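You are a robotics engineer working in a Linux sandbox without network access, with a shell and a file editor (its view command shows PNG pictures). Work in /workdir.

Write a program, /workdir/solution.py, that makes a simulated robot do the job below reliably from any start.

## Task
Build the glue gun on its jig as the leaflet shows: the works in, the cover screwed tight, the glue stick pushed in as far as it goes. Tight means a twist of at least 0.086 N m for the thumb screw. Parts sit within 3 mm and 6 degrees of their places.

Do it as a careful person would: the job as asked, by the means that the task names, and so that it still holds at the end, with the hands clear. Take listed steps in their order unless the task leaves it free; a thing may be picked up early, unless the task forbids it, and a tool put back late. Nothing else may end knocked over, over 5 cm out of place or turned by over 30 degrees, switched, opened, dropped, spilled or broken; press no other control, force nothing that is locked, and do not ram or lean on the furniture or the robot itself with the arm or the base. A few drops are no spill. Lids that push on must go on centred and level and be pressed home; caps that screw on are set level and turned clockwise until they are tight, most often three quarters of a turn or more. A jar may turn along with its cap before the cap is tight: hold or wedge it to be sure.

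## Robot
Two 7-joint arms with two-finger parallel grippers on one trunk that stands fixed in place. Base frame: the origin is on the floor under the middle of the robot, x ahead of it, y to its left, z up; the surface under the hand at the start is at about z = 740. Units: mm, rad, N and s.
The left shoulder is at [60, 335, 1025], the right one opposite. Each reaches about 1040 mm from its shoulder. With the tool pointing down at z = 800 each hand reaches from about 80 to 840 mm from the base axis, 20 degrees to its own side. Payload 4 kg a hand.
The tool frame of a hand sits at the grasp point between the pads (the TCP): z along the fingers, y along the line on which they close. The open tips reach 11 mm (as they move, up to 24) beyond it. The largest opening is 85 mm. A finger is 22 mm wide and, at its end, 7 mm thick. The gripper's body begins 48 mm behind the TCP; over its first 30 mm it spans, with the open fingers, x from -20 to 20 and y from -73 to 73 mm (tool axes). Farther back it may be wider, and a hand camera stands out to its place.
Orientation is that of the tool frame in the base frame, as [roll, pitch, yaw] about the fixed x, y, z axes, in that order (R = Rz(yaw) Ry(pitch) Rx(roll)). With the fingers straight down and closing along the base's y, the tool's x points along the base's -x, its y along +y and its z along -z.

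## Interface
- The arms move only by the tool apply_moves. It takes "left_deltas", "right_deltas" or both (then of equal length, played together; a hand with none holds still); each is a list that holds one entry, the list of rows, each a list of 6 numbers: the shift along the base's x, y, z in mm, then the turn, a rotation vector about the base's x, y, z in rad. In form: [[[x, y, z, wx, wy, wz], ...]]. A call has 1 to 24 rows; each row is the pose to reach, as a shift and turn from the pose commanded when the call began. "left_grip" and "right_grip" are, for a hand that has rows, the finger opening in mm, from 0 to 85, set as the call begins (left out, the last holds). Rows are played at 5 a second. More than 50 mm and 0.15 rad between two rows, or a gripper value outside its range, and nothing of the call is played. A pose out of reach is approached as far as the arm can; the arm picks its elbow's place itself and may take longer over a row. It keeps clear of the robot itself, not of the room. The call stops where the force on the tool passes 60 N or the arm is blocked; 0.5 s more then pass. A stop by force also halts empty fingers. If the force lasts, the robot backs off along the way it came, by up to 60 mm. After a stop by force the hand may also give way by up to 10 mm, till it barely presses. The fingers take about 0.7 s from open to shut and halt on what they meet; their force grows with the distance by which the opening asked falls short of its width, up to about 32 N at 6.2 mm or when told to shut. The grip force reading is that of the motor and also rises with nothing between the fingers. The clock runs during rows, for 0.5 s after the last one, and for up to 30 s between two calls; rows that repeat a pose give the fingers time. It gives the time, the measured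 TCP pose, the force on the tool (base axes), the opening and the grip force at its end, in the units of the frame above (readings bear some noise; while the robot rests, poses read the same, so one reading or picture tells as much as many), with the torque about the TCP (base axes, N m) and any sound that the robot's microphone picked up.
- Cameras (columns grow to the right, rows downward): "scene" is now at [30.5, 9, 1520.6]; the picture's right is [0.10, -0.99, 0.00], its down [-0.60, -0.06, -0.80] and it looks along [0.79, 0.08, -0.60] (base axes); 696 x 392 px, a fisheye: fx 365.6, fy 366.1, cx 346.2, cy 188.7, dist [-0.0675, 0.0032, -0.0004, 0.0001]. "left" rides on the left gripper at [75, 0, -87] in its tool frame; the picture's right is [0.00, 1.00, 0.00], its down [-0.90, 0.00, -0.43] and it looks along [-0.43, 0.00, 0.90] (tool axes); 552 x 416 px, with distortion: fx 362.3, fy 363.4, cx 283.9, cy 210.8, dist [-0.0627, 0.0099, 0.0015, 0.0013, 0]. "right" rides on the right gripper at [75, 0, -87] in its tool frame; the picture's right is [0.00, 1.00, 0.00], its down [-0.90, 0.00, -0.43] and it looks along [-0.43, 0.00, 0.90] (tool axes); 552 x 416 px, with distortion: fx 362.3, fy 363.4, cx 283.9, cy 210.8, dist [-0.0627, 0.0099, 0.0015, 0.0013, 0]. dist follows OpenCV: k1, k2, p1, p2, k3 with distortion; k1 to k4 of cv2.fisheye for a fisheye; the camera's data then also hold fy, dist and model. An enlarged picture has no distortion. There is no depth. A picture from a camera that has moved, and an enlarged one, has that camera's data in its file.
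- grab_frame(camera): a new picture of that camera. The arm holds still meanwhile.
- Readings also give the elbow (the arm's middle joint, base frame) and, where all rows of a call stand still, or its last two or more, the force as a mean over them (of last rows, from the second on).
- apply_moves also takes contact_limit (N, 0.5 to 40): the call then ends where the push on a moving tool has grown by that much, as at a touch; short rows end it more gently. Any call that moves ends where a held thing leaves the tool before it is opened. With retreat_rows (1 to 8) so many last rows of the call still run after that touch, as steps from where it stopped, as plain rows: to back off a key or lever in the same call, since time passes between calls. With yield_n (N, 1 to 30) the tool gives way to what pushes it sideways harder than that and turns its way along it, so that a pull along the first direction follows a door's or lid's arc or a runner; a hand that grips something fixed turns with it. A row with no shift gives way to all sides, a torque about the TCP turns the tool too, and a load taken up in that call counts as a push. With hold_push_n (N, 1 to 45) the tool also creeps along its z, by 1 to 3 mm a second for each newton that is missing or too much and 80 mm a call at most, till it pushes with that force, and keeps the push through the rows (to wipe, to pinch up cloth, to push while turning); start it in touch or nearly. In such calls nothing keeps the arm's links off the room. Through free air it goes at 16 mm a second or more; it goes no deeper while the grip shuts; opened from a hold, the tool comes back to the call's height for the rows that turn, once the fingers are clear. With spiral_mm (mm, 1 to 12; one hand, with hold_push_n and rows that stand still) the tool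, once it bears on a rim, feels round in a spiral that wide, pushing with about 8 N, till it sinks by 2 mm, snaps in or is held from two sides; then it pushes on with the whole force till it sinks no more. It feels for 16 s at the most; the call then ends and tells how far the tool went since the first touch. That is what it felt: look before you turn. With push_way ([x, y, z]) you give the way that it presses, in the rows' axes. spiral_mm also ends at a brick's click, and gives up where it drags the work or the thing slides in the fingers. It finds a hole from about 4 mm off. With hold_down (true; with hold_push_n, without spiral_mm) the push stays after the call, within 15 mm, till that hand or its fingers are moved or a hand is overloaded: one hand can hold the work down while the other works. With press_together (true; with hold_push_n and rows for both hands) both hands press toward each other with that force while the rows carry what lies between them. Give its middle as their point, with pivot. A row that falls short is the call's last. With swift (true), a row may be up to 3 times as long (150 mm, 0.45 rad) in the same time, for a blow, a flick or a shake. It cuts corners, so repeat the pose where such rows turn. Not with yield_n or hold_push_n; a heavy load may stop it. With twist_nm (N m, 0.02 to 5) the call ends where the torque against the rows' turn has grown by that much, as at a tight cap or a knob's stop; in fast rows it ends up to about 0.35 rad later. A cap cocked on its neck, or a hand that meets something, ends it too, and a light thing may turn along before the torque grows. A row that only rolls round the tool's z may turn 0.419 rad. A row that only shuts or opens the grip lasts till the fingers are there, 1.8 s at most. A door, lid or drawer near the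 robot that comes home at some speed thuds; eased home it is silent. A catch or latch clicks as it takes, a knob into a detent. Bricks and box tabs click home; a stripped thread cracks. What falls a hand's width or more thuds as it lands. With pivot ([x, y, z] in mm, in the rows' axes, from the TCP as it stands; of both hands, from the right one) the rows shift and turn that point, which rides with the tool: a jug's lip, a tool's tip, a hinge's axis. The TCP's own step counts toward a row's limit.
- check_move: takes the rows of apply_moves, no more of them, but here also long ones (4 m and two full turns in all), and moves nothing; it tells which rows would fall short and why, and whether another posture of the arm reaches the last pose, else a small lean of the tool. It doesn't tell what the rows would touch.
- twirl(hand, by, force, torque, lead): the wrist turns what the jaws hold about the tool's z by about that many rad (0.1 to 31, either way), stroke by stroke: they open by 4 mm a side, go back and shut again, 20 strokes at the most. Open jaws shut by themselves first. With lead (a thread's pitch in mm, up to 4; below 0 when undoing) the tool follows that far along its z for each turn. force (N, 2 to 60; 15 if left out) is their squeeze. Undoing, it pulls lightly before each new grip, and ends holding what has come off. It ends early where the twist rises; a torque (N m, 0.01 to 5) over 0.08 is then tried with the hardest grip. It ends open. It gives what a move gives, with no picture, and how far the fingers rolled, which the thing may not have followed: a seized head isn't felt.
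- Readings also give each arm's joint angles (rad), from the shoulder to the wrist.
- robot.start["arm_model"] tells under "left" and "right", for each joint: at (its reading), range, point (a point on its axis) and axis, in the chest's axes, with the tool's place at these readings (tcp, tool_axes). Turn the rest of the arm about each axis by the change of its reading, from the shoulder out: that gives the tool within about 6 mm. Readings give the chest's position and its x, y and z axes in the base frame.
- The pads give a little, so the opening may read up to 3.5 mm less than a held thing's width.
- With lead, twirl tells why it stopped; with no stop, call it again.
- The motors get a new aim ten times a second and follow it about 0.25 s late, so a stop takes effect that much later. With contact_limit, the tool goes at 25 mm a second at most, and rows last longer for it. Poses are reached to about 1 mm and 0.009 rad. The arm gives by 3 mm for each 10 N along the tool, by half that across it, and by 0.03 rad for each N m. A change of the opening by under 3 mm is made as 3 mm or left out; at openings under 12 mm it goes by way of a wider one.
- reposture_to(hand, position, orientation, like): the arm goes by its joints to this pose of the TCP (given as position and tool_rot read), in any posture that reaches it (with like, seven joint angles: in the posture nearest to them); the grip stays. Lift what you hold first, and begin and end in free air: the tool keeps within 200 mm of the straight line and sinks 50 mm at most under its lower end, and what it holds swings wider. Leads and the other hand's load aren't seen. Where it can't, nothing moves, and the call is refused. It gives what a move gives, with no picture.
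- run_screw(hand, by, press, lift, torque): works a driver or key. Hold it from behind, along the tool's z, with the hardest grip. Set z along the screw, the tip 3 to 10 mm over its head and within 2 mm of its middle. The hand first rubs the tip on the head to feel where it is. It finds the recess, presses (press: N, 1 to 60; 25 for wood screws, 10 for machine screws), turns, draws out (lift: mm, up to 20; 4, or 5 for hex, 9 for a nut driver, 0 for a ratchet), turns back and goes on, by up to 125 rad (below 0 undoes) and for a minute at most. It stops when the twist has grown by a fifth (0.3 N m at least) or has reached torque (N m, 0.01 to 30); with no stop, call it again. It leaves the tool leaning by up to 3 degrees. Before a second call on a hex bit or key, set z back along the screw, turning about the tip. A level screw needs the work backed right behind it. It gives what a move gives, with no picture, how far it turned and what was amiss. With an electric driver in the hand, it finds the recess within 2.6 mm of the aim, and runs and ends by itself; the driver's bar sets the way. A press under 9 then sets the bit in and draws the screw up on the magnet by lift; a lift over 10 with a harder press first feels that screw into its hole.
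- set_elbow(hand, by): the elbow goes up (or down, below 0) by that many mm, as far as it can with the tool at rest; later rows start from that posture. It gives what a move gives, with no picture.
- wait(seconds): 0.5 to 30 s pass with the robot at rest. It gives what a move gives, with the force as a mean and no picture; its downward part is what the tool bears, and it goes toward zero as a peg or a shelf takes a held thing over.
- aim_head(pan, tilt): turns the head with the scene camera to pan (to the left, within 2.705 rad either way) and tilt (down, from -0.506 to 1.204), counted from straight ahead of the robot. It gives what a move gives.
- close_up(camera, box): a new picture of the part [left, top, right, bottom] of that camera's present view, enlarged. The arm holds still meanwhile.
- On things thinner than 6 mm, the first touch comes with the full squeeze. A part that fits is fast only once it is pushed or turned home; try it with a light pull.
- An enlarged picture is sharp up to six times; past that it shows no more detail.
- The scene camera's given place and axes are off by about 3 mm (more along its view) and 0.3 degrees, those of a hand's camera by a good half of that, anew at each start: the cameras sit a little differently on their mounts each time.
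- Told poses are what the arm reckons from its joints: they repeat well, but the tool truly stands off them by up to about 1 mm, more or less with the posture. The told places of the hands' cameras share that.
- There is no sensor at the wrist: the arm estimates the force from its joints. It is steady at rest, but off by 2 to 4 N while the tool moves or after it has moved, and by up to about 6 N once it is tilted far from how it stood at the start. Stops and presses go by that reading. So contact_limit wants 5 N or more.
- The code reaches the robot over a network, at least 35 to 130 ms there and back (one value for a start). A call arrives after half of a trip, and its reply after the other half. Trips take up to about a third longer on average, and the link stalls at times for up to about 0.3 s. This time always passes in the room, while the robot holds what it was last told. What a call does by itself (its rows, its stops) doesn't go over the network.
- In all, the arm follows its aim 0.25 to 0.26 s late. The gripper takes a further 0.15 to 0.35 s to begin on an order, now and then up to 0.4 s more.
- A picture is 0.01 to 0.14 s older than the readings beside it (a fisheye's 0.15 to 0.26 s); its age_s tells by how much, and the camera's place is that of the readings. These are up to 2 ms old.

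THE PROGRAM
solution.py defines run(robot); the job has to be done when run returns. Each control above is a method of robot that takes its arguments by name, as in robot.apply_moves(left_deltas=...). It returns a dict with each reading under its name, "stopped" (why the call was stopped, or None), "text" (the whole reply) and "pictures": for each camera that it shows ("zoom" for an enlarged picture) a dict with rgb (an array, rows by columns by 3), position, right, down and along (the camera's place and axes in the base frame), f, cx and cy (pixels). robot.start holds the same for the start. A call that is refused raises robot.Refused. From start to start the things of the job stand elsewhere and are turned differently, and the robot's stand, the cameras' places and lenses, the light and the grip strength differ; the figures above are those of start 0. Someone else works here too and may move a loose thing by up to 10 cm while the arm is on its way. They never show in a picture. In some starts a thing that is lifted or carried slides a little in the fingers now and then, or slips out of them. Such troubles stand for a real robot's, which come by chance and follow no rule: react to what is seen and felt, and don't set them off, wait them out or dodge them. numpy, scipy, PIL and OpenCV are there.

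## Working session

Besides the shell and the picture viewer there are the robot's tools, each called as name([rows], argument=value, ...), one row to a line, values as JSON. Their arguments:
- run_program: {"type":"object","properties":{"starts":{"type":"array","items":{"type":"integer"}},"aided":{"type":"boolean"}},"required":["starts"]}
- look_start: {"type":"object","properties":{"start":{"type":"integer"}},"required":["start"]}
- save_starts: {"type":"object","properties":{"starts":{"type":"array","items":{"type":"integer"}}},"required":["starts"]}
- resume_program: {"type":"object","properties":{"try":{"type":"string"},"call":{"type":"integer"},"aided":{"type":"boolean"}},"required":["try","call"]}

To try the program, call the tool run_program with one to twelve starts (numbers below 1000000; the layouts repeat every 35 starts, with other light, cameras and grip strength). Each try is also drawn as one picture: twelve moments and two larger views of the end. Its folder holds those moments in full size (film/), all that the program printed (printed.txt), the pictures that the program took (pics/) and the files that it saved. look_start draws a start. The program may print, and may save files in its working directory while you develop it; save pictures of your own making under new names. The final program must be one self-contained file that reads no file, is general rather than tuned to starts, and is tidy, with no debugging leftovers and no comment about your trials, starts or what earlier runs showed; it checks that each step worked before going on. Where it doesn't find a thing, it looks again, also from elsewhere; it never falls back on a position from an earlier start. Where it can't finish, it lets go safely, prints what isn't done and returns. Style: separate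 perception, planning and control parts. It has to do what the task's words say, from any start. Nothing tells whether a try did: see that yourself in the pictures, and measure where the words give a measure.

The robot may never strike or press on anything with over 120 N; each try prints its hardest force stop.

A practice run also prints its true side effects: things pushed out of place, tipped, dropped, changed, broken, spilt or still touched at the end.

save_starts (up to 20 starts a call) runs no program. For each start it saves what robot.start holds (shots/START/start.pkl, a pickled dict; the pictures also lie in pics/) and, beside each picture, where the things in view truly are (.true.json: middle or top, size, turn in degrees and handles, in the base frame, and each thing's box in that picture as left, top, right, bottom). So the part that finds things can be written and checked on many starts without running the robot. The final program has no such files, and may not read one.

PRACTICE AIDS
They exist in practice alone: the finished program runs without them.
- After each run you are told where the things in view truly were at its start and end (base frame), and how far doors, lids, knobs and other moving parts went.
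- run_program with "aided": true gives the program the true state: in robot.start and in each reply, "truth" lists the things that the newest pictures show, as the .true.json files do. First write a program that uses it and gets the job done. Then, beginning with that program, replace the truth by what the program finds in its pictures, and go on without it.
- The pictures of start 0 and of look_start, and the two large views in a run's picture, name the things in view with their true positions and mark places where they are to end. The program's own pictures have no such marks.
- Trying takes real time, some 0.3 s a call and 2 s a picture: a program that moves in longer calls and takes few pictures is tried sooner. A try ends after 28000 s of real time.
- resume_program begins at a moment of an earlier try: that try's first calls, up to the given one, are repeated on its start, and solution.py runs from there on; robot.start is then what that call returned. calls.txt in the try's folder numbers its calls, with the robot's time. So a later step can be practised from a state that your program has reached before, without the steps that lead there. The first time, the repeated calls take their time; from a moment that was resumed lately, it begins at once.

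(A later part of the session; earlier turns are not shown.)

View /tmp/a.png

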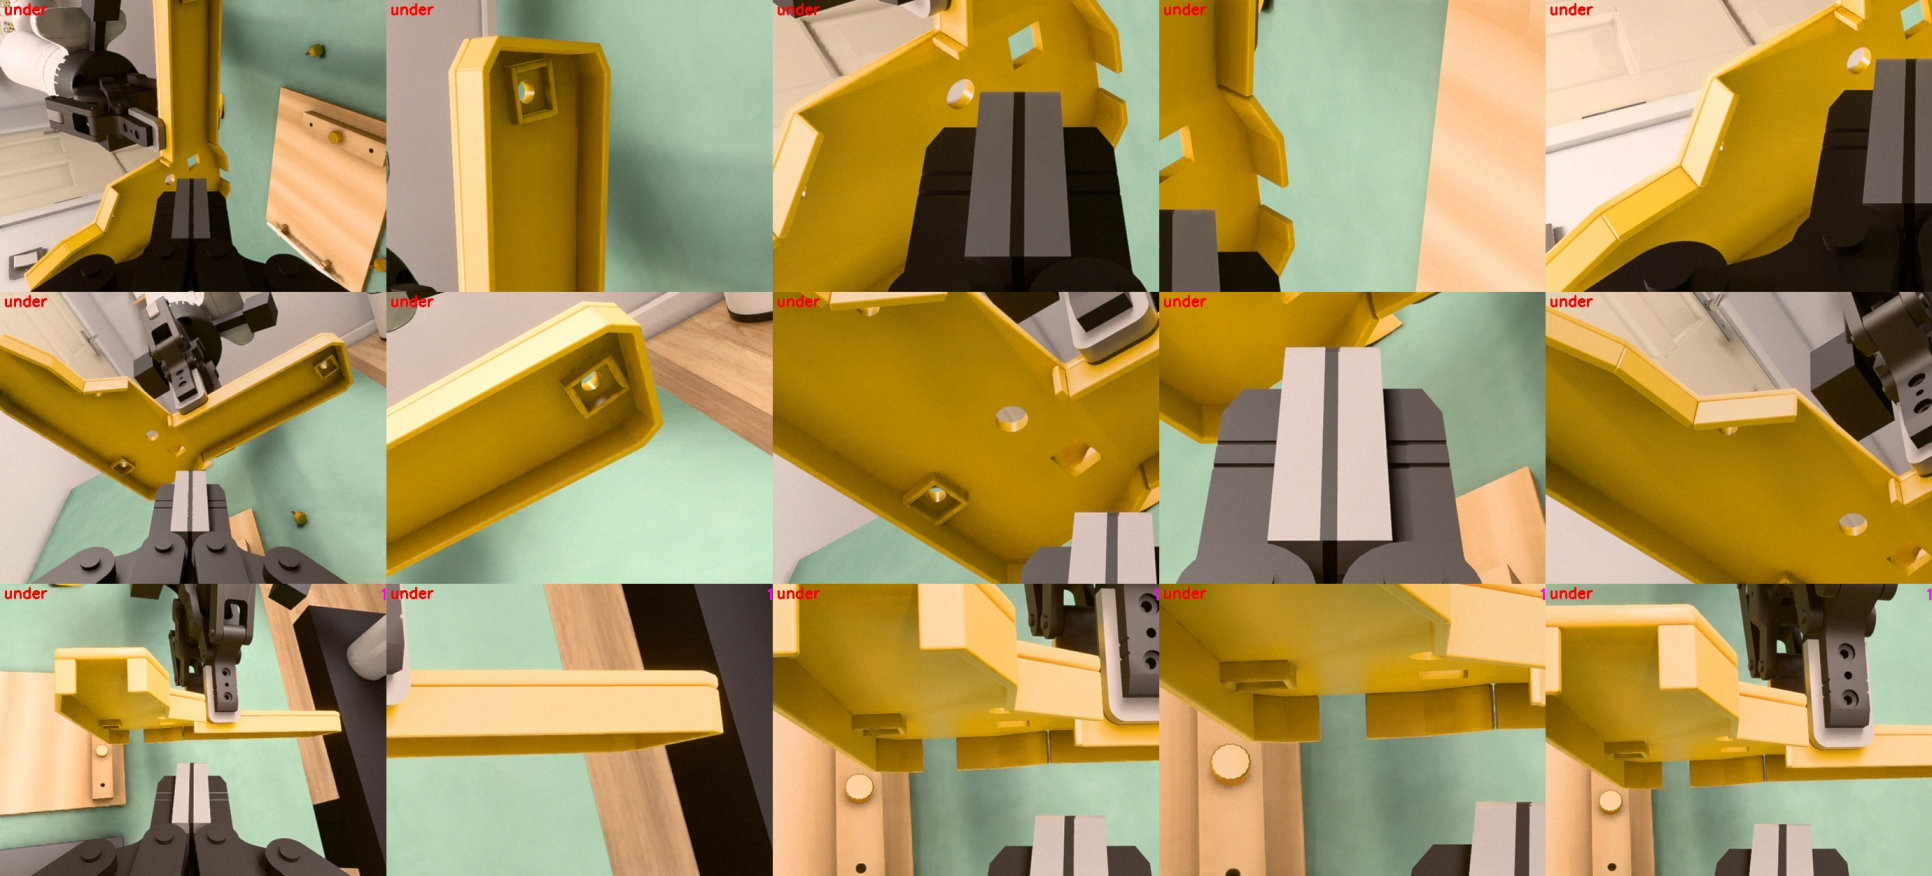

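```bash
cd /workdir && wc -l src/*.py dev/*.py
```

```text
   14 src/00_head.py
  217 src/10_geometry.py
  154 src/20_models.py
  115 src/30_vision.py
   25 src/50_planning.py
   94 src/60_control.py
   59 dev/base0.py
   35 dev/fit_fing.py
   39 dev/fit_h1.py
   44 dev/fit_housing.py
   52 dev/fit_parts.py
   49 dev/fit_right.py
   94 dev/fitlib.py
   12 dev/lib.py
    7 dev/show.py
    8 dev/t.py
   19 dev/truths.py
   43 dev/vz.py
   22 dev/x1.py
   31 dev/x2.py
   20 dev/x2h.py
   27 dev/x3.py
    9 dev/x4.py
   39 dev/x_common.py
 1228 total
```

```bash
cd /workdir && cat src/00_head.py src/10_geometry.py src/20_models.py
```

```text
"""Builds the cordless glue gun on its jig, step by step as the leaflet shows.

The file has five parts: geometry, the models of the parts, perception, planning and control.
Parts are found and measured by fitting the edges of their models to enlarged pictures.
"""

import itertools

import cv2
import numpy as np
from numpy.lib.stride_tricks import sliding_window_view
from scipy.ndimage import gaussian_filter1d
from scipy.spatial.transform import Rotation

# ======================================================================================
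# Geometry: poses are 4x4 matrices, lengths are in mm
# ======================================================================================

X, Y, Z = np.eye(3)


def unit(v):
    v = np.asarray(v, float)
    return v / (np.linalg.norm(v, axis=-1, keepdims=True) + 1e-12)


def rot(vector):
    return cv2.Rodrigues(np.asarray(vector, float))[0]


def rot_vector(R):
    return Rotation.from_matrix(R).as_rotvec()


def pose(R=None, p=(0, 0, 0)):
    T = np.eye(4)
    if R is not None:
        T[:3, :3] = R
    T[:3, 3] = p
    return T


def shift(x=0.0, y=0.0, z=0.0):
    return pose(None, (x, y, z))


def turn(axis, degrees):
    return pose(rot(np.asarray(axis, float) * np.radians(degrees)))


def inverse(T):
    return pose(T[:3, :3].T, -T[:3, :3].T @ T[:3, 3])


def apply(T, points):
    return np.asarray(points, float) @ T[:3, :3].T + T[:3, 3]


def moved(T, vector):
    """T shifted along the axes of its parent frame."""
    return shift(*vector) @ T


def nudged(T, step):
    """T shifted by step[:3] and turned by step[3:] about its own origin, in parent axes."""
    return pose(rot(step[3:]) @ T[:3, :3], T[:3, 3] + step[:3])


def difference(A, B):
    """The step that nudges B to A."""
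    return np.r_[A[:3, 3] - B[:3, 3], rot_vector(A[:3, :3] @ B[:3, :3].T)]


def gap(A, B):
    """Distance (mm) and angle (degrees) between two poses."""
    d = difference(A, B)
    return np.linalg.norm(d[:3]), np.degrees(np.linalg.norm(d[3:]))


class Solid:
    """A convex body spanned by two rings of corners and grown by a rounding radius."""

    def __init__(self, low, high, radius, colour):
        n = len(low)
        i, j = np.arange(n), (np.arange(n) + 1) % n
        self.corners = np.vstack([low, high])
        self.radius, self.colour = radius, colour
        self.centre = self.corners.mean(0)
        self.reach = np.linalg.norm(self.corners - self.centre, axis=1).max() + radius
        cap = np.cross(low - low.mean(0), low[j] - low.mean(0)).sum(0)
        normals = unit(np.vstack([np.cross(low[j] - low, high - low), cap, cap]))
        anchors = np.vstack([low, low[0], high[0]])
        self.normals = normals * np.sign(((anchors - self.centre) * normals).sum(1))[:, None]
        self.offsets = (anchors * self.normals).sum(1) + radius
        self.edges = np.vstack([np.c_[i, j], np.c_[i + n, j + n], np.c_[j, j + n]])
        self.faces = np.vstack([np.c_[i, i * 0 + n], np.c_[i, i * 0 + n + 1], np.c_[i, j]])

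    def distance(self, points):
        """Signed distance, underestimated off edges and corners."""
        return (points @ self.normals.T - self.offsets).max(-1)

    def hides(self, points, eye, margin):
        """Whether the body, grown by margin, lies between each point and the eye."""
        above = points @ self.normals.T - self.offsets - margin
        rate = (eye - points) @ self.normals.T
        at = -above / np.where(np.abs(rate) < 1e-9, 1e-9, rate)
        enter = np.where(rate <= -1e-9, at, 0).max(1)
        return enter < np.where(rate > -1e-9, at, 1).min(1)


def prism(outline, z0, z1, colour, radius=0.0, frame=np.eye(4)):
    """A convex outline (counter-clockwise) drawn out from z0 to z1."""
    outline = np.asarray(outline, float)
    along = unit(np.roll(outline, -1, 0) - outline)
    inward = np.c_[-along[:, 1], along[:, 0]]
    before = np.roll(inward, 1, 0)
    core = outline + radius * (inward + before) / (1 + (inward * before).sum(1))[:, None]
    rings = [apply(frame, np.c_[core, np.full(len(core), z)]) for z in (z0 + radius, z1 - radius)]
    return Solid(*rings, radius, colour)


def box(xs, ys, zs, colour, radius=0.0, frame=np.eye(4)):
    outline = [(xs[0], ys[0]), (xs[1], ys[0]), (xs[1], ys[1]), (xs[0], ys[1])]
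    return prism(outline, *zs, colour, radius, frame)


def circle(centre, axis, diameter, sides=24):
    axis = unit(axis)
    u = unit(np.cross(axis, X if abs(axis[0]) < 0.9 else Y))
    angle = np.arange(sides)[:, None] * 2 * np.pi / sides
    ring = np.cos(angle) * u + np.sin(angle) * np.cross(axis, u)
    return np.asarray(centre, float) + ring * diameter / (1 + np.cos(np.pi / sides))


def rod(start, end, diameter, colour, radius=0.0, end_diameter=None, sides=24):
    """A cylinder or a cone."""
    start, end = np.asarray(start, float), np.asarray(end, float)
    axis = unit(end - start)
    low = circle(start + axis * radius, axis, diameter - 2 * radius, sides)
    high = circle(end - axis * radius, axis, (end_diameter or diameter) - 2 * radius, sides)
    return Solid(low, high, radius, colour)


class Mark:
    """A closed line on a face: the rim of a hole or the border of a label."""

    def __init__(self, outline, normal):
        self.outline, self.normal = np.asarray(outline, float), unit(normal)


def hole(centre, normal, diameter):
    return Mark(circle(centre, normal, diameter), normal)


class Shape:
    """Solids and marks, with the points on their edges that a picture can show."""

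    def __init__(self, solids, marks=(), spacing=1.5):
        self.solids, self.marks = list(solids), list(marks)
        rows = []
        for k, s in enumerate(self.solids):
            count = len(s.edges)
            rows.append(np.c_[s.corners[s.edges[:, 0]], s.corners[s.edges[:, 1]],
                              s.normals[s.faces[:, 0]], s.normals[s.faces[:, 1]],
                              np.full(count, s.radius), np.full(count, k)])
        for m in self.marks:
            count = len(m.outline)
            rows.append(np.c_[m.outline, np.roll(m.outline, -1, 0), np.tile(m.normal, (count, 2)),
                              np.zeros(count), np.full(count, -1)])
        rows = np.vstack(rows)
        self.start, self.span = rows[:, :3], rows[:, 3:6] - rows[:, :3]
        self.left, self.right = rows[:, 6:9], rows[:, 9:12]
        self.radius, self.owner = rows[:, 12], rows[:, 13].astype(int)
        self.sharp = ((self.left * self.right).sum(1) < 0.85) | (self.owner < 0)
        counts = np.maximum(1, np.round(np.linalg.norm(self.span, axis=1) / spacing)).astype(int)
        self.edge = np.repeat(np.arange(len(rows)), counts)
        self.fraction = np.concatenate([(np.arange(c) + 0.5) / c for c in counts])
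        self.corners = np.vstack([s.corners for s in self.solids])
        self._drop_seams()
        self.radii = np.concatenate([np.full(len(s.corners), s.radius) for s in self.solids])

    def _drop_seams(self):
        """Leave out the edges that lie in or on another solid of the same colour."""
        edge = self.edge
        points = (self.start[edge] + self.span[edge] * self.fraction[:, None]
                  + unit(self.left[edge] + self.right[edge]) * self.radius[edge, None])
        colours = np.array([s.colour for s in self.solids] + [""])[self.owner[edge]]
        buried = np.zeros(len(edge), bool)
        for k, s in enumerate(self.solids):
            buried |= (self.owner[edge] != k) & (colours == s.colour) & (s.distance(points) < 0.05)
        self.edge, self.fraction = edge[~buried], self.fraction[~buried]

    def extent(self, T, direction):
        """Least and greatest height of the shape at pose T along a direction."""
        height = apply(T, self.corners) @ direction
        return (height - self.radii).min(), (height + self.radii).max()

    def distance(self, points):
        return np.min([s.distance(points) for s in self.solids], axis=0)

    def hides(self, points, eye, margin=0.0, owner=None):
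        hidden = np.zeros(len(points), bool)
        rays = unit(points - eye)
        for k, s in enumerate(self.solids):
            offset = s.centre - eye
            near = offset @ offset - (rays @ offset) ** 2 < (s.reach + max(margin, 0)) ** 2
            near &= ~hidden if owner is None else ~hidden & (owner != k)
            if near.any():
                hidden[near] = s.hides(points[near], eye, margin)
        return hidden

    def edge_points(self, eye, edge, fraction):
        """Points on the rounded edges as seen from the eye, their outward sides and kinds."""
        core = self.start[edge] + self.span[edge] * fraction[:, None]
        left, right, ray = self.left[edge], self.right[edge], unit(eye - core)
        facing_left, facing_right = (left * ray).sum(1), (right * ray).sum(1)
        outline = (facing_left > 0) != (facing_right > 0)
        crease = (np.minimum(facing_left, facing_right) > 0.12) & self.sharp[edge]
        middle, side = unit(left + right), unit(np.cross(self.span[edge], ray))
        side *= np.where((side * middle).sum(1) < 0, -1, 1)[:, None]
        points = core + self.radius[edge, None] * np.where(outline[:, None], side, middle)
        return points, side, outline, crease

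    def contour(self, eye, keep=None):
        """Indices, points, outward sides and outline flags of the edge points in sight."""
        points, side, outline, crease = self.edge_points(eye, self.edge, self.fraction)
        index = np.flatnonzero((outline | crease) & (True if keep is None else keep(points)))
        owner = self.owner[self.edge[index]]
        lifted = points[index] + 0.15 * unit(eye - points[index])
        index = index[~self.hides(lifted, eye, 0.02, owner)]
        return index, points[index], side[index], outline[index]
# ======================================================================================
# Models. The gun's frame: x to the rear, y away from the handle, z up from the jig
# ======================================================================================

TABLE = 740.0
FLOOR, WALL_TOP, BOSS_TOP, COVER_TOP, BORE = 4.9, 14.8, 25.5, 29.6, 14.9
OUTLINE = np.array([(-84, -14), (-58, -22), (-36, -22), (-20, -42), (22, -42), (42, -150),
                    (48, -156), (80, -150), (83, -143), (64, -36), (72, -20), (72, 14), (64, 22),
                    (-58, 22), (-84, 14)], float)
PIECES = ([0, 1, 2, 13, 14], [13, 2, 9, 10, 11, 12], [2, 3, 4, 9], [4, 5, 6, 7, 8, 9])
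BOSSES = ((-26, -21.5), (28, 13.5), (62.4, -141.6))
PIN = (-4, -31)
PEGS = ((-48.5, -27), (77, -13), (24, -85), (79, -91), (64.5, -158), (-47, 27), (41, 27))
RACK_HOLES = ((-75, -95), (-30, -95), (15, -95))
RACK_TOP = 16.0
# x, y, turn, length, width, height of the side ribs, height of the end ribs
POCKETS = {"heater": (-60, 0, 0, 37, 21.2, 11.3, 7.1),
           "sleeve": (-27.5, 0, 0, 19, 19, 10.3, 10.3),
           "carriage": (4, 0, 0, 17, 23, 10.3, 10.3),
           "guide": (54, 0, 0, 23, 19, 10.3, 10.3),
           "pilot light": (23.5, -21, 0, 12, 12, 10.3, 10.3),
           "switch": (47, -24, 0, 19, 13, 10.3, 10.3),
           "cell": (50, -74, 10.5, 19, 66, 13.9, 13.9),
           "charging module": (58.8, -121.6, 10.5, 21, 11, 10.3, 10.3)}


def block(length, width, height, colour, radius):
    return box((-length / 2, length / 2), (-width / 2, width / 2), (-height / 2, height / 2),
               colour, radius)


def label(x, y, length, width, degrees=0.0):
    corners = np.array([(-1, -1, 0), (1, -1, 0), (1, 1, 0), (-1, 1, 0)]) * (length, width, 0) / 2
    return Mark(apply(shift(x, y) @ turn(Z, degrees), corners), Z)


def housing_shape():
    solids = [prism(OUTLINE[piece], 0, 4.3, "yellow") for piece in PIECES]
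    walls = [(OUTLINE[i], OUTLINE[(i + 1) % 15]) for i in range(15) if i not in (3, 10, 14)]
    walls += [(OUTLINE[10], (72, -5)), ((72, 5), OUTLINE[11]),
              (OUTLINE[14], (-84, 8)), ((-84, -8), OUTLINE[0])]
    for start, end in walls:
        dx, dy = np.subtract(end, start)
        frame = shift(*start) @ turn(Z, np.degrees(np.arctan2(dy, dx)))
        solids.append(box((0, np.hypot(dx, dy)), (0, 2.3), (3, WALL_TOP), "yellow", 0.45, frame))
    for x, y, degrees, length, width, sides, ends in POCKETS.values():
        frame, a, b = shift(x, y) @ turn(Z, degrees), length / 2, width / 2
        for xs, ys, top in (((-a, a), (b, b + 2), sides), ((-a, a), (-b - 2, -b), sides),
                            ((a, a + 2), (-b - 2, b + 2), ends),
                            ((-a - 2, -a), (-b - 2, b + 2), ends)):
            solids.append(box(xs, ys, (3, top), "yellow", 0.45, frame))
    solids += [rod((x, y, 1), (x, y, BOSS_TOP), 9.2, "yellow") for x, y in BOSSES]
    solids += [rod((*PIN, 1), (*PIN, 23.9), 5.1, "yellow"),
               rod((*PIN, 23.9), (*PIN, 24.7), 5.1, "yellow", end_diameter=3.6)]
    return Shape(solids, [hole((x, y, BOSS_TOP), Z, 4.2) for x, y in BOSSES], 2.0)


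def jig_shape():
    return Shape([box((-123, 107), (-172, 48), (-12, 0), "slate")]
                 + [rod((x, y, 0), (x, y, 8), 10, "steel", sides=12) for x, y in PEGS], (), 6.0)


def cover_shape():
    marks = [hole((x, y, 0), Z, 5.3) for x, y in BOSSES]
    marks += [hole((23.5, -21, 0), Z, 8.7), label(47, -24, 10.8, 10.8), label(-10, 4, 40, 13),
              label(52.5, -87.1, 24, 66, 10.5)]
    marks += [label(-70 + 6 * i, 0, 2, 16, -15) for i in range(5)]
    return Shape([prism(OUTLINE[piece], WALL_TOP - COVER_TOP, 0, "yellow") for piece in PIECES],
                 marks, 2.0)


def left_board_shape():
    return Shape([box((-80, 80), (-110, 110), (-8, 0), "wood", 0.5)], (), 3.0)


def right_board_shape():
    solids = [box((-100, 100), (-125, 125), (-8, 0), "wood", 0.5),
              box((-92, 32), (-108, -82), (-1, RACK_TOP), "wood", 0.3)]
    for x in (-45, 45):
        solids.append(box((x - 5, x + 5), (100, 122), (-1, 12), "wood", 0.3))
        solids += [box((x - 5, x + 5), (y - 2.2, y + 2.2), (0, 16), "wood", 0.3)
                   for y in (105.2, 116.8)]
    return Shape(solids, [hole((x, y, RACK_TOP), Z, 5.5) for x, y in RACK_HOLES], 2.0)


def bored_block_shape(length, width, colour):
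    return Shape([block(length, width, 20, colour, 1.5)],
                 [hole(X * s * length / 2, X * s, 12) for s in (1, -1)], 1.0)


def heater_shape():
    return Shape([block(36, 20, 20, "steel", 3), rod(-17 * X, -32 * X, 14, "black"),
                  rod(-32 * X, -40 * X, 14, "black", end_diameter=8.8),
                  rod(-40 * X, -51 * X, 8.4, "brass", end_diameter=2.4)], (), 1.2)


def pilot_shape():
    return Shape([block(11, 11, 19, "grey", 1), rod(8 * Z, 16 * Z, 5, "lime", sides=16),
                  rod(16 * Z, 17 * Z, 5, "lime", end_diameter=3, sides=16)], (), 1.0)


def switch_shape():
    return Shape([block(18, 12, 14, "black", 1), box((-3.5, 3.5), (-3.5, 3.5), (5, 21), "red", 0.7)],
                 (), 1.0)


def trigger_shape():
    lever = ([(-3, 0), (4, -26.5), (17, -20), (4, -2)],
             [(4, -26.5), (-1.5, -44), (4, -50), (13.5, -46), (17, -20)])
    return Shape([rod(-9 * Z, 9 * Z, 13, "black")] + [prism(o, -7, 7, "black", 0.8) for o in lever],
                 [hole(9 * s * Z, s * Z, 5.8) for s in (1, -1)], 1.2)


def cell_shape():
    return Shape([rod(-32.5 * Y, 32.5 * Y, 18, "blue", 0.6)],
                 [hole(32.5 * s * Y, s * Y, 12) for s in (1, -1)], 1.5)


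def screw_shape():
    return Shape([rod(-4.5 * Z, 4.5 * Z, 16, "brass", 1.2),
                  rod(-18.5 * Z, -4 * Z, 3.8, "brass", 0.8, sides=16)], (), 1.0)


def stick_shape():
    return Shape([rod(-75 * X, 75 * X, 7, "white", 0.7)], (), 1.5)


def tip_depth(width):
    """How far the finger tips reach beyond the TCP at an opening."""
    return np.sqrt(57.5 ** 2 - (width / 2 - 5.6) ** 2) - 32.55


def pad_shape(width):
    """The two finger pads in the tool's frame."""
    angle = np.linspace(0, np.pi / 2, 6)
    corner = np.c_[6 + 5 * np.cos(angle), 5 * np.sin(angle) - 5]
    outline = np.vstack([[(-11, -37.5), (11, -37.5)], corner, corner[::-1] * (-1, 1)])
    frame = shift(z=tip_depth(width)) @ turn(X, 90)
    return Shape([prism(outline, y, y + 6.58, "black", 0, frame)
                  for y in (width / 2, -width / 2 - 6.58)], (), 1.0)


def hand_boxes(width):
    """Boxes (x, y and z ranges) that hold the pads, the fingers and the rest of the hand."""
    tip, half = tip_depth(width), width / 2
    boxes = []
    for side, out, front, back in ((11, 6.6, 0, 37.5), (7.5, 12.5, 12, 40), (14, 22, 33, 62),
                                   (20, 32, 43, 75)):
        boxes += [((-side, side), sorted((s * half, s * (half + out))), (tip - back, tip - front))
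                  for s in (1, -1)]
    return boxes + [((-20, 20), (-73, 73), (-85, -48)), ((-45, 45), (-45, 45), (-150, -62)),
                    ((45, 105), (-22, 22), (-125, -72)), ((-55, 55), (-55, 55), (-360, -150))]
```

```bash
cd /workdir && cat src/30_vision.py src/50_planning.py src/60_control.py
```

```text
# ======================================================================================
# Perception: pictures, and fitting models to them
# ======================================================================================

LINEAR = ((np.arange(256) / 255) ** 2.2).astype(np.float32)


class View:
    """An enlarged picture, the pose of its camera, and the things that stand in its way."""

    def __init__(self, picture, correction, slack):
        u, _, v = np.linalg.svd(np.array([picture[k] for k in ("right", "down", "along")]).T)
        self.pose = correction @ pose(u @ v, picture["position"])
        self.focal, self.middle = picture["f"], np.array([picture["cx"], picture["cy"]])
        self.rgb = np.ascontiguousarray(picture["rgb"], np.uint8)
        self.light = cv2.GaussianBlur(LINEAR[self.rgb], (0, 0), 0.6)
        self.size = np.array(self.rgb.shape[1::-1])
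        self.slack = np.repeat([slack, slack / 300], 3)
        self.blockers = []

    @property
    def eye(self):
        return self.pose[:3, 3]

    def project(self, points):
        local = (points - self.eye) @ self.pose[:3, :3]
        return self.middle + self.focal * local[..., :2] / np.maximum(local[..., 2:], 1.0)

    def pixel(self, point):
        """The size of a pixel at a point, in mm."""
        return np.linalg.norm(point - self.eye) / self.focal

    def frames(self, points):
        place = self.project(points)
        return ((place > 3) & (place < self.size - 4)).all(-1)

    def sees(self, points, others=()):
        seen = self.frames(points)
        for shape, T, margin in (*self.blockers, *others):
            back = inverse(T)
            seen[seen] = ~shape.hides(apply(back, points[seen]), apply(back, self.eye), margin)
        return seen

    def sample(self, image, points):
        place = self.project(points).astype(np.float32)
        return cv2.remap(image, place[..., 0], place[..., 1], cv2.INTER_LINEAR,
                         borderMode=cv2.BORDER_REPLICATE)


class Trace:
    """The edge points of a shape that a view shows."""

    def __init__(self, view, shape, T, others=()):
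        index, points, side, outline = shape.contour(apply(inverse(T), view.eye),
                                                     lambda p: view.frames(apply(T, p)))
        seen = view.sees(apply(T, points), others)
        edge = shape.edge[index[seen]]
        self.view, self.outline, self.owner = view, outline[seen], shape.owner[edge]
        self.points, self.side = apply(T, points[seen]), side[seen] @ T[:3, :3].T
        self.along = unit(shape.span[edge]) @ T[:3, :3].T
        self.pixel = view.pixel(self.points.mean(0) if len(edge) else T[:3, 3])

    def edges(self, reach):
        """Offset (mm, outward) and contrast of the likeliest edge within reach of each point."""
        reach = max(reach, 1.5 * self.pixel)
        step = max(self.pixel / 2, reach / 24)
        count = int(np.ceil(reach / step))
        offsets = step * np.arange(-count - 6, count + 7)
        line = self.points[:, None] + self.side[:, None] * offsets[:, None]
        profile = np.mean([self.view.sample(self.view.light, line + self.along[:, None] * 2 * k * step)
                           for k in range(-2, 3)], axis=0)
        slope = gaussian_filter1d(profile, 1.6, axis=1, order=1)
        level = gaussian_filter1d(profile, 4.0, axis=1) + 0.004
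        sharp = np.linalg.norm(slope, axis=2)[:, 5:-5]
        contrast = 230 * np.linalg.norm(slope * level ** -0.55, axis=2)[:, 6:-6]
        before, here, after = sharp[:, :-2], sharp[:, 1:-1], sharp[:, 2:]
        offsets = offsets[6:-6]
        merit = np.sqrt(contrast) * np.exp(-(offsets / reach) ** 2) * ((here > before) & (here >= after))
        best = np.arange(len(merit)), merit.argmax(1)
        bend = np.minimum(before - 2 * here + after, -1e-9)[best]
        offset = offsets[best[1]] + np.clip((before - after)[best] / bend, -1, 1) * step / 2
        return offset, np.where(merit[best] > 0, contrast[best], 0)


def fit(shapes, T, views, spread, reaches, others=()):
    """Refine the pose T, known to within spread, until the model's edges lie on the pictured ones.

    shapes is one shape, or one for each view. Each view may be off by its own slack.
    """
    shapes = shapes if isinstance(shapes, list) else [shapes] * len(views)
    prior, start = np.diag(1 / np.asarray(spread, float) ** 2), T
    own = [np.zeros(6) for _ in views]
    for reach in reaches:
        normal, pull, parts = prior.copy(), prior @ difference(start, T), []
        for shape, view, offset in zip(shapes, views, own):
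            trace = Trace(view, shape, nudged(T, offset), others)
            A, b = np.zeros((6, 6)), np.zeros(6)
            if len(trace.points) > 5:
                error, contrast = trace.edges(reach)
                noise = 0.05 + 0.3 * trace.pixel
                weight = np.minimum(contrast / 15, 1) / (1 + (error / max(reach / 3, noise)) ** 2)
                weight *= np.where(trace.outline, 1, 0.4) * np.where(trace.side[:, 2] < -0.2, 0.5, 1)
                J = np.c_[trace.side, np.cross(trace.points - T[:3, 3], trace.side)]
                weighted = J.T * weight / (8 * noise ** 2)
                H = weighted @ J
                loosen = np.linalg.inv(np.eye(6) + H * view.slack ** 2)
                A, b = loosen @ H, loosen @ (weighted @ error + H @ offset)
            normal, pull = normal + A, pull + b
            parts.append((A, b))
        step = np.linalg.solve(normal, pull)
        own = [view.slack ** 2 * (b - A @ step) for view, (A, b) in zip(views, parts)]
        T = nudged(T, step)
    return T, own


# ======================================================================================
# Planning: hand poses, clearances, grasps and paths
# ======================================================================================

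DOWN = np.diag([-1.0, 1.0, -1.0])
CAMERA = np.array([75.0, 0.0, -87.0])


def hand_pose(position, heading, lean=(0.0, 0.0)):
    """The fingers point down, turned by heading (degrees) and then leant by a rotation vector."""
    return pose(rot((*lean, 0)) @ rot(Z * np.radians(heading)) @ DOWN, position)


def attitude(T):
    """The heading and the lean of a hand pose."""
    axis = np.cross(-Z, T[:3, 2])
    lean = unit(axis) * np.arctan2(np.linalg.norm(axis), -T[2, 2])
    level = rot(-lean) @ T[:3, :3] @ DOWN
    return np.degrees(np.arctan2(level[1, 0], level[0, 0])), lean[:2]


def wrapped(degrees, middle=0.0):
    return middle + (degrees - middle + 180) % 360 - 180


# ======================================================================================
# Control: the arms and their cameras
# ======================================================================================


class Arm:
    def __init__(self, robot, side):
        self.robot, self.side = robot, side
        self.sign = 1 if side == "left" else -1
        self.shoulder = np.array([60.0, 335.0 * self.sign, 1025.0])
        self.mount = np.eye(4)
        self.heading = 0.0
        self.read(robot.start)
        self.aim, self.samples = self.pose, 8

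    def read(self, reply):
        turned = Rotation.from_euler("xyz", reply[self.side + "_tool_rot"]).as_matrix()
        self.pose = pose(turned, reply[self.side + "_position"])
        self.width = reply[self.side + "_width"]
        self.force = np.array(reply[self.side + "_wrist_force"])
        self.heading = wrapped(attitude(self.pose)[0], self.heading)
        self.reply = reply
        return reply

    def bearing(self, T):
        x, y, _ = T[:3, 3] - 310 * T[:3, 2] - self.shoulder
        return np.degrees(np.arctan2(y, x))

    def unwound(self, T):
        return wrapped(attitude(T)[0], self.bearing(T) + 155 * self.sign)

    def line(self, goal, step=45.0):
        heading, lean = attitude(goal)
        heading = wrapped(heading, self.heading)
        if abs(heading - self.heading) > 8:
            heading = self.unwound(goal)
        now, leaning = attitude(self.aim)
        start = np.r_[self.aim[:3, 3], wrapped(now, self.heading), leaning]
        change = np.r_[goal[:3, 3], heading, lean] - start
        angle = abs(np.radians(change[3])) + np.linalg.norm(change[4:])
        count = int(np.ceil(max(np.linalg.norm(change[:3]) / step, angle / 0.135, 0.1)))
        states = [start + change * (i + 1) / count for i in range(count)]
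        return [hand_pose(s[:3], s[3], s[4:]) for s in states]

    def resync(self):
        self.aim, self.samples = self.pose, 1

    def follow(self, poses, grip=None, **options):
        for first in range(0, len(poses), 21):
            part = poses[first:first + 21]
            orders = {self.side + "_deltas": [[difference(T, self.aim).tolist() for T in part]]}
            if grip is not None:
                orders[self.side + "_grip"] = float(grip)
            before = self.aim
            stopped = self.read(self.robot.apply_moves(**orders, **options))["stopped"]
            self.aim = part[-1]
            distance, angle = gap(self.pose, self.aim)
            if stopped and "row's line" in stopped:
                way = difference(self.aim, before)
                share = difference(self.pose, before)[:3] @ way[:3] / (way[:3] @ way[:3] + 1e-9)
                self.aim = nudged(before, way * share)
                self.samples = min(self.samples, 4)
            elif stopped or distance > 3 or angle > 1.5:
                self.resync()
            elif not options:
                self.samples = min(self.samples + 1, 12)
                self.aim = nudged(self.aim, difference(self.pose, self.aim) / self.samples)
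            if stopped:
                return stopped
        return None

    def move(self, goal, step=45.0, grip=None, **options):
        return self.follow(self.line(goal, step) + [goal], grip, **options)

    def jaws(self, width):
        rows = [[0.0] * 6]
        self.read(self.robot.apply_moves(**{self.side + "_deltas": [rows],
                                            self.side + "_grip": float(width)}))

    def look(self, centre, radius):
        back = inverse(self.pose @ self.mount)
        local = (apply(back, centre) - CAMERA) @ np.array([[0, 1, 0], [-.9023, 0, -.4312], [-.4312, 0, .9023]]).T
        xy = local[:2] / local[2]
        r2 = xy @ xy
        u, v = np.array([283.9, 210.8]) + 362.8 * xy * (1 - 0.0627 * r2 + 0.0099 * r2 * r2)
        h = max(35, 362.8 * radius / local[2])
        box_ = [int(max(0, u - h * 1.32)), int(max(0, v - h)), int(min(551, u + h * 1.32)), int(min(415, v + h))]
        reply = self.robot.close_up(camera=self.side, box=box_)
        self.last_look = reply
        view = View(reply["pictures"]["zoom"], self.pose @ self.mount @ inverse(self.pose), 0.2)
        view.blockers = [(Shape([box(*b, "black") for b in hand_boxes(self.width)[:8]], (), 1000), self.pose, 1.0)]
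        return view
```

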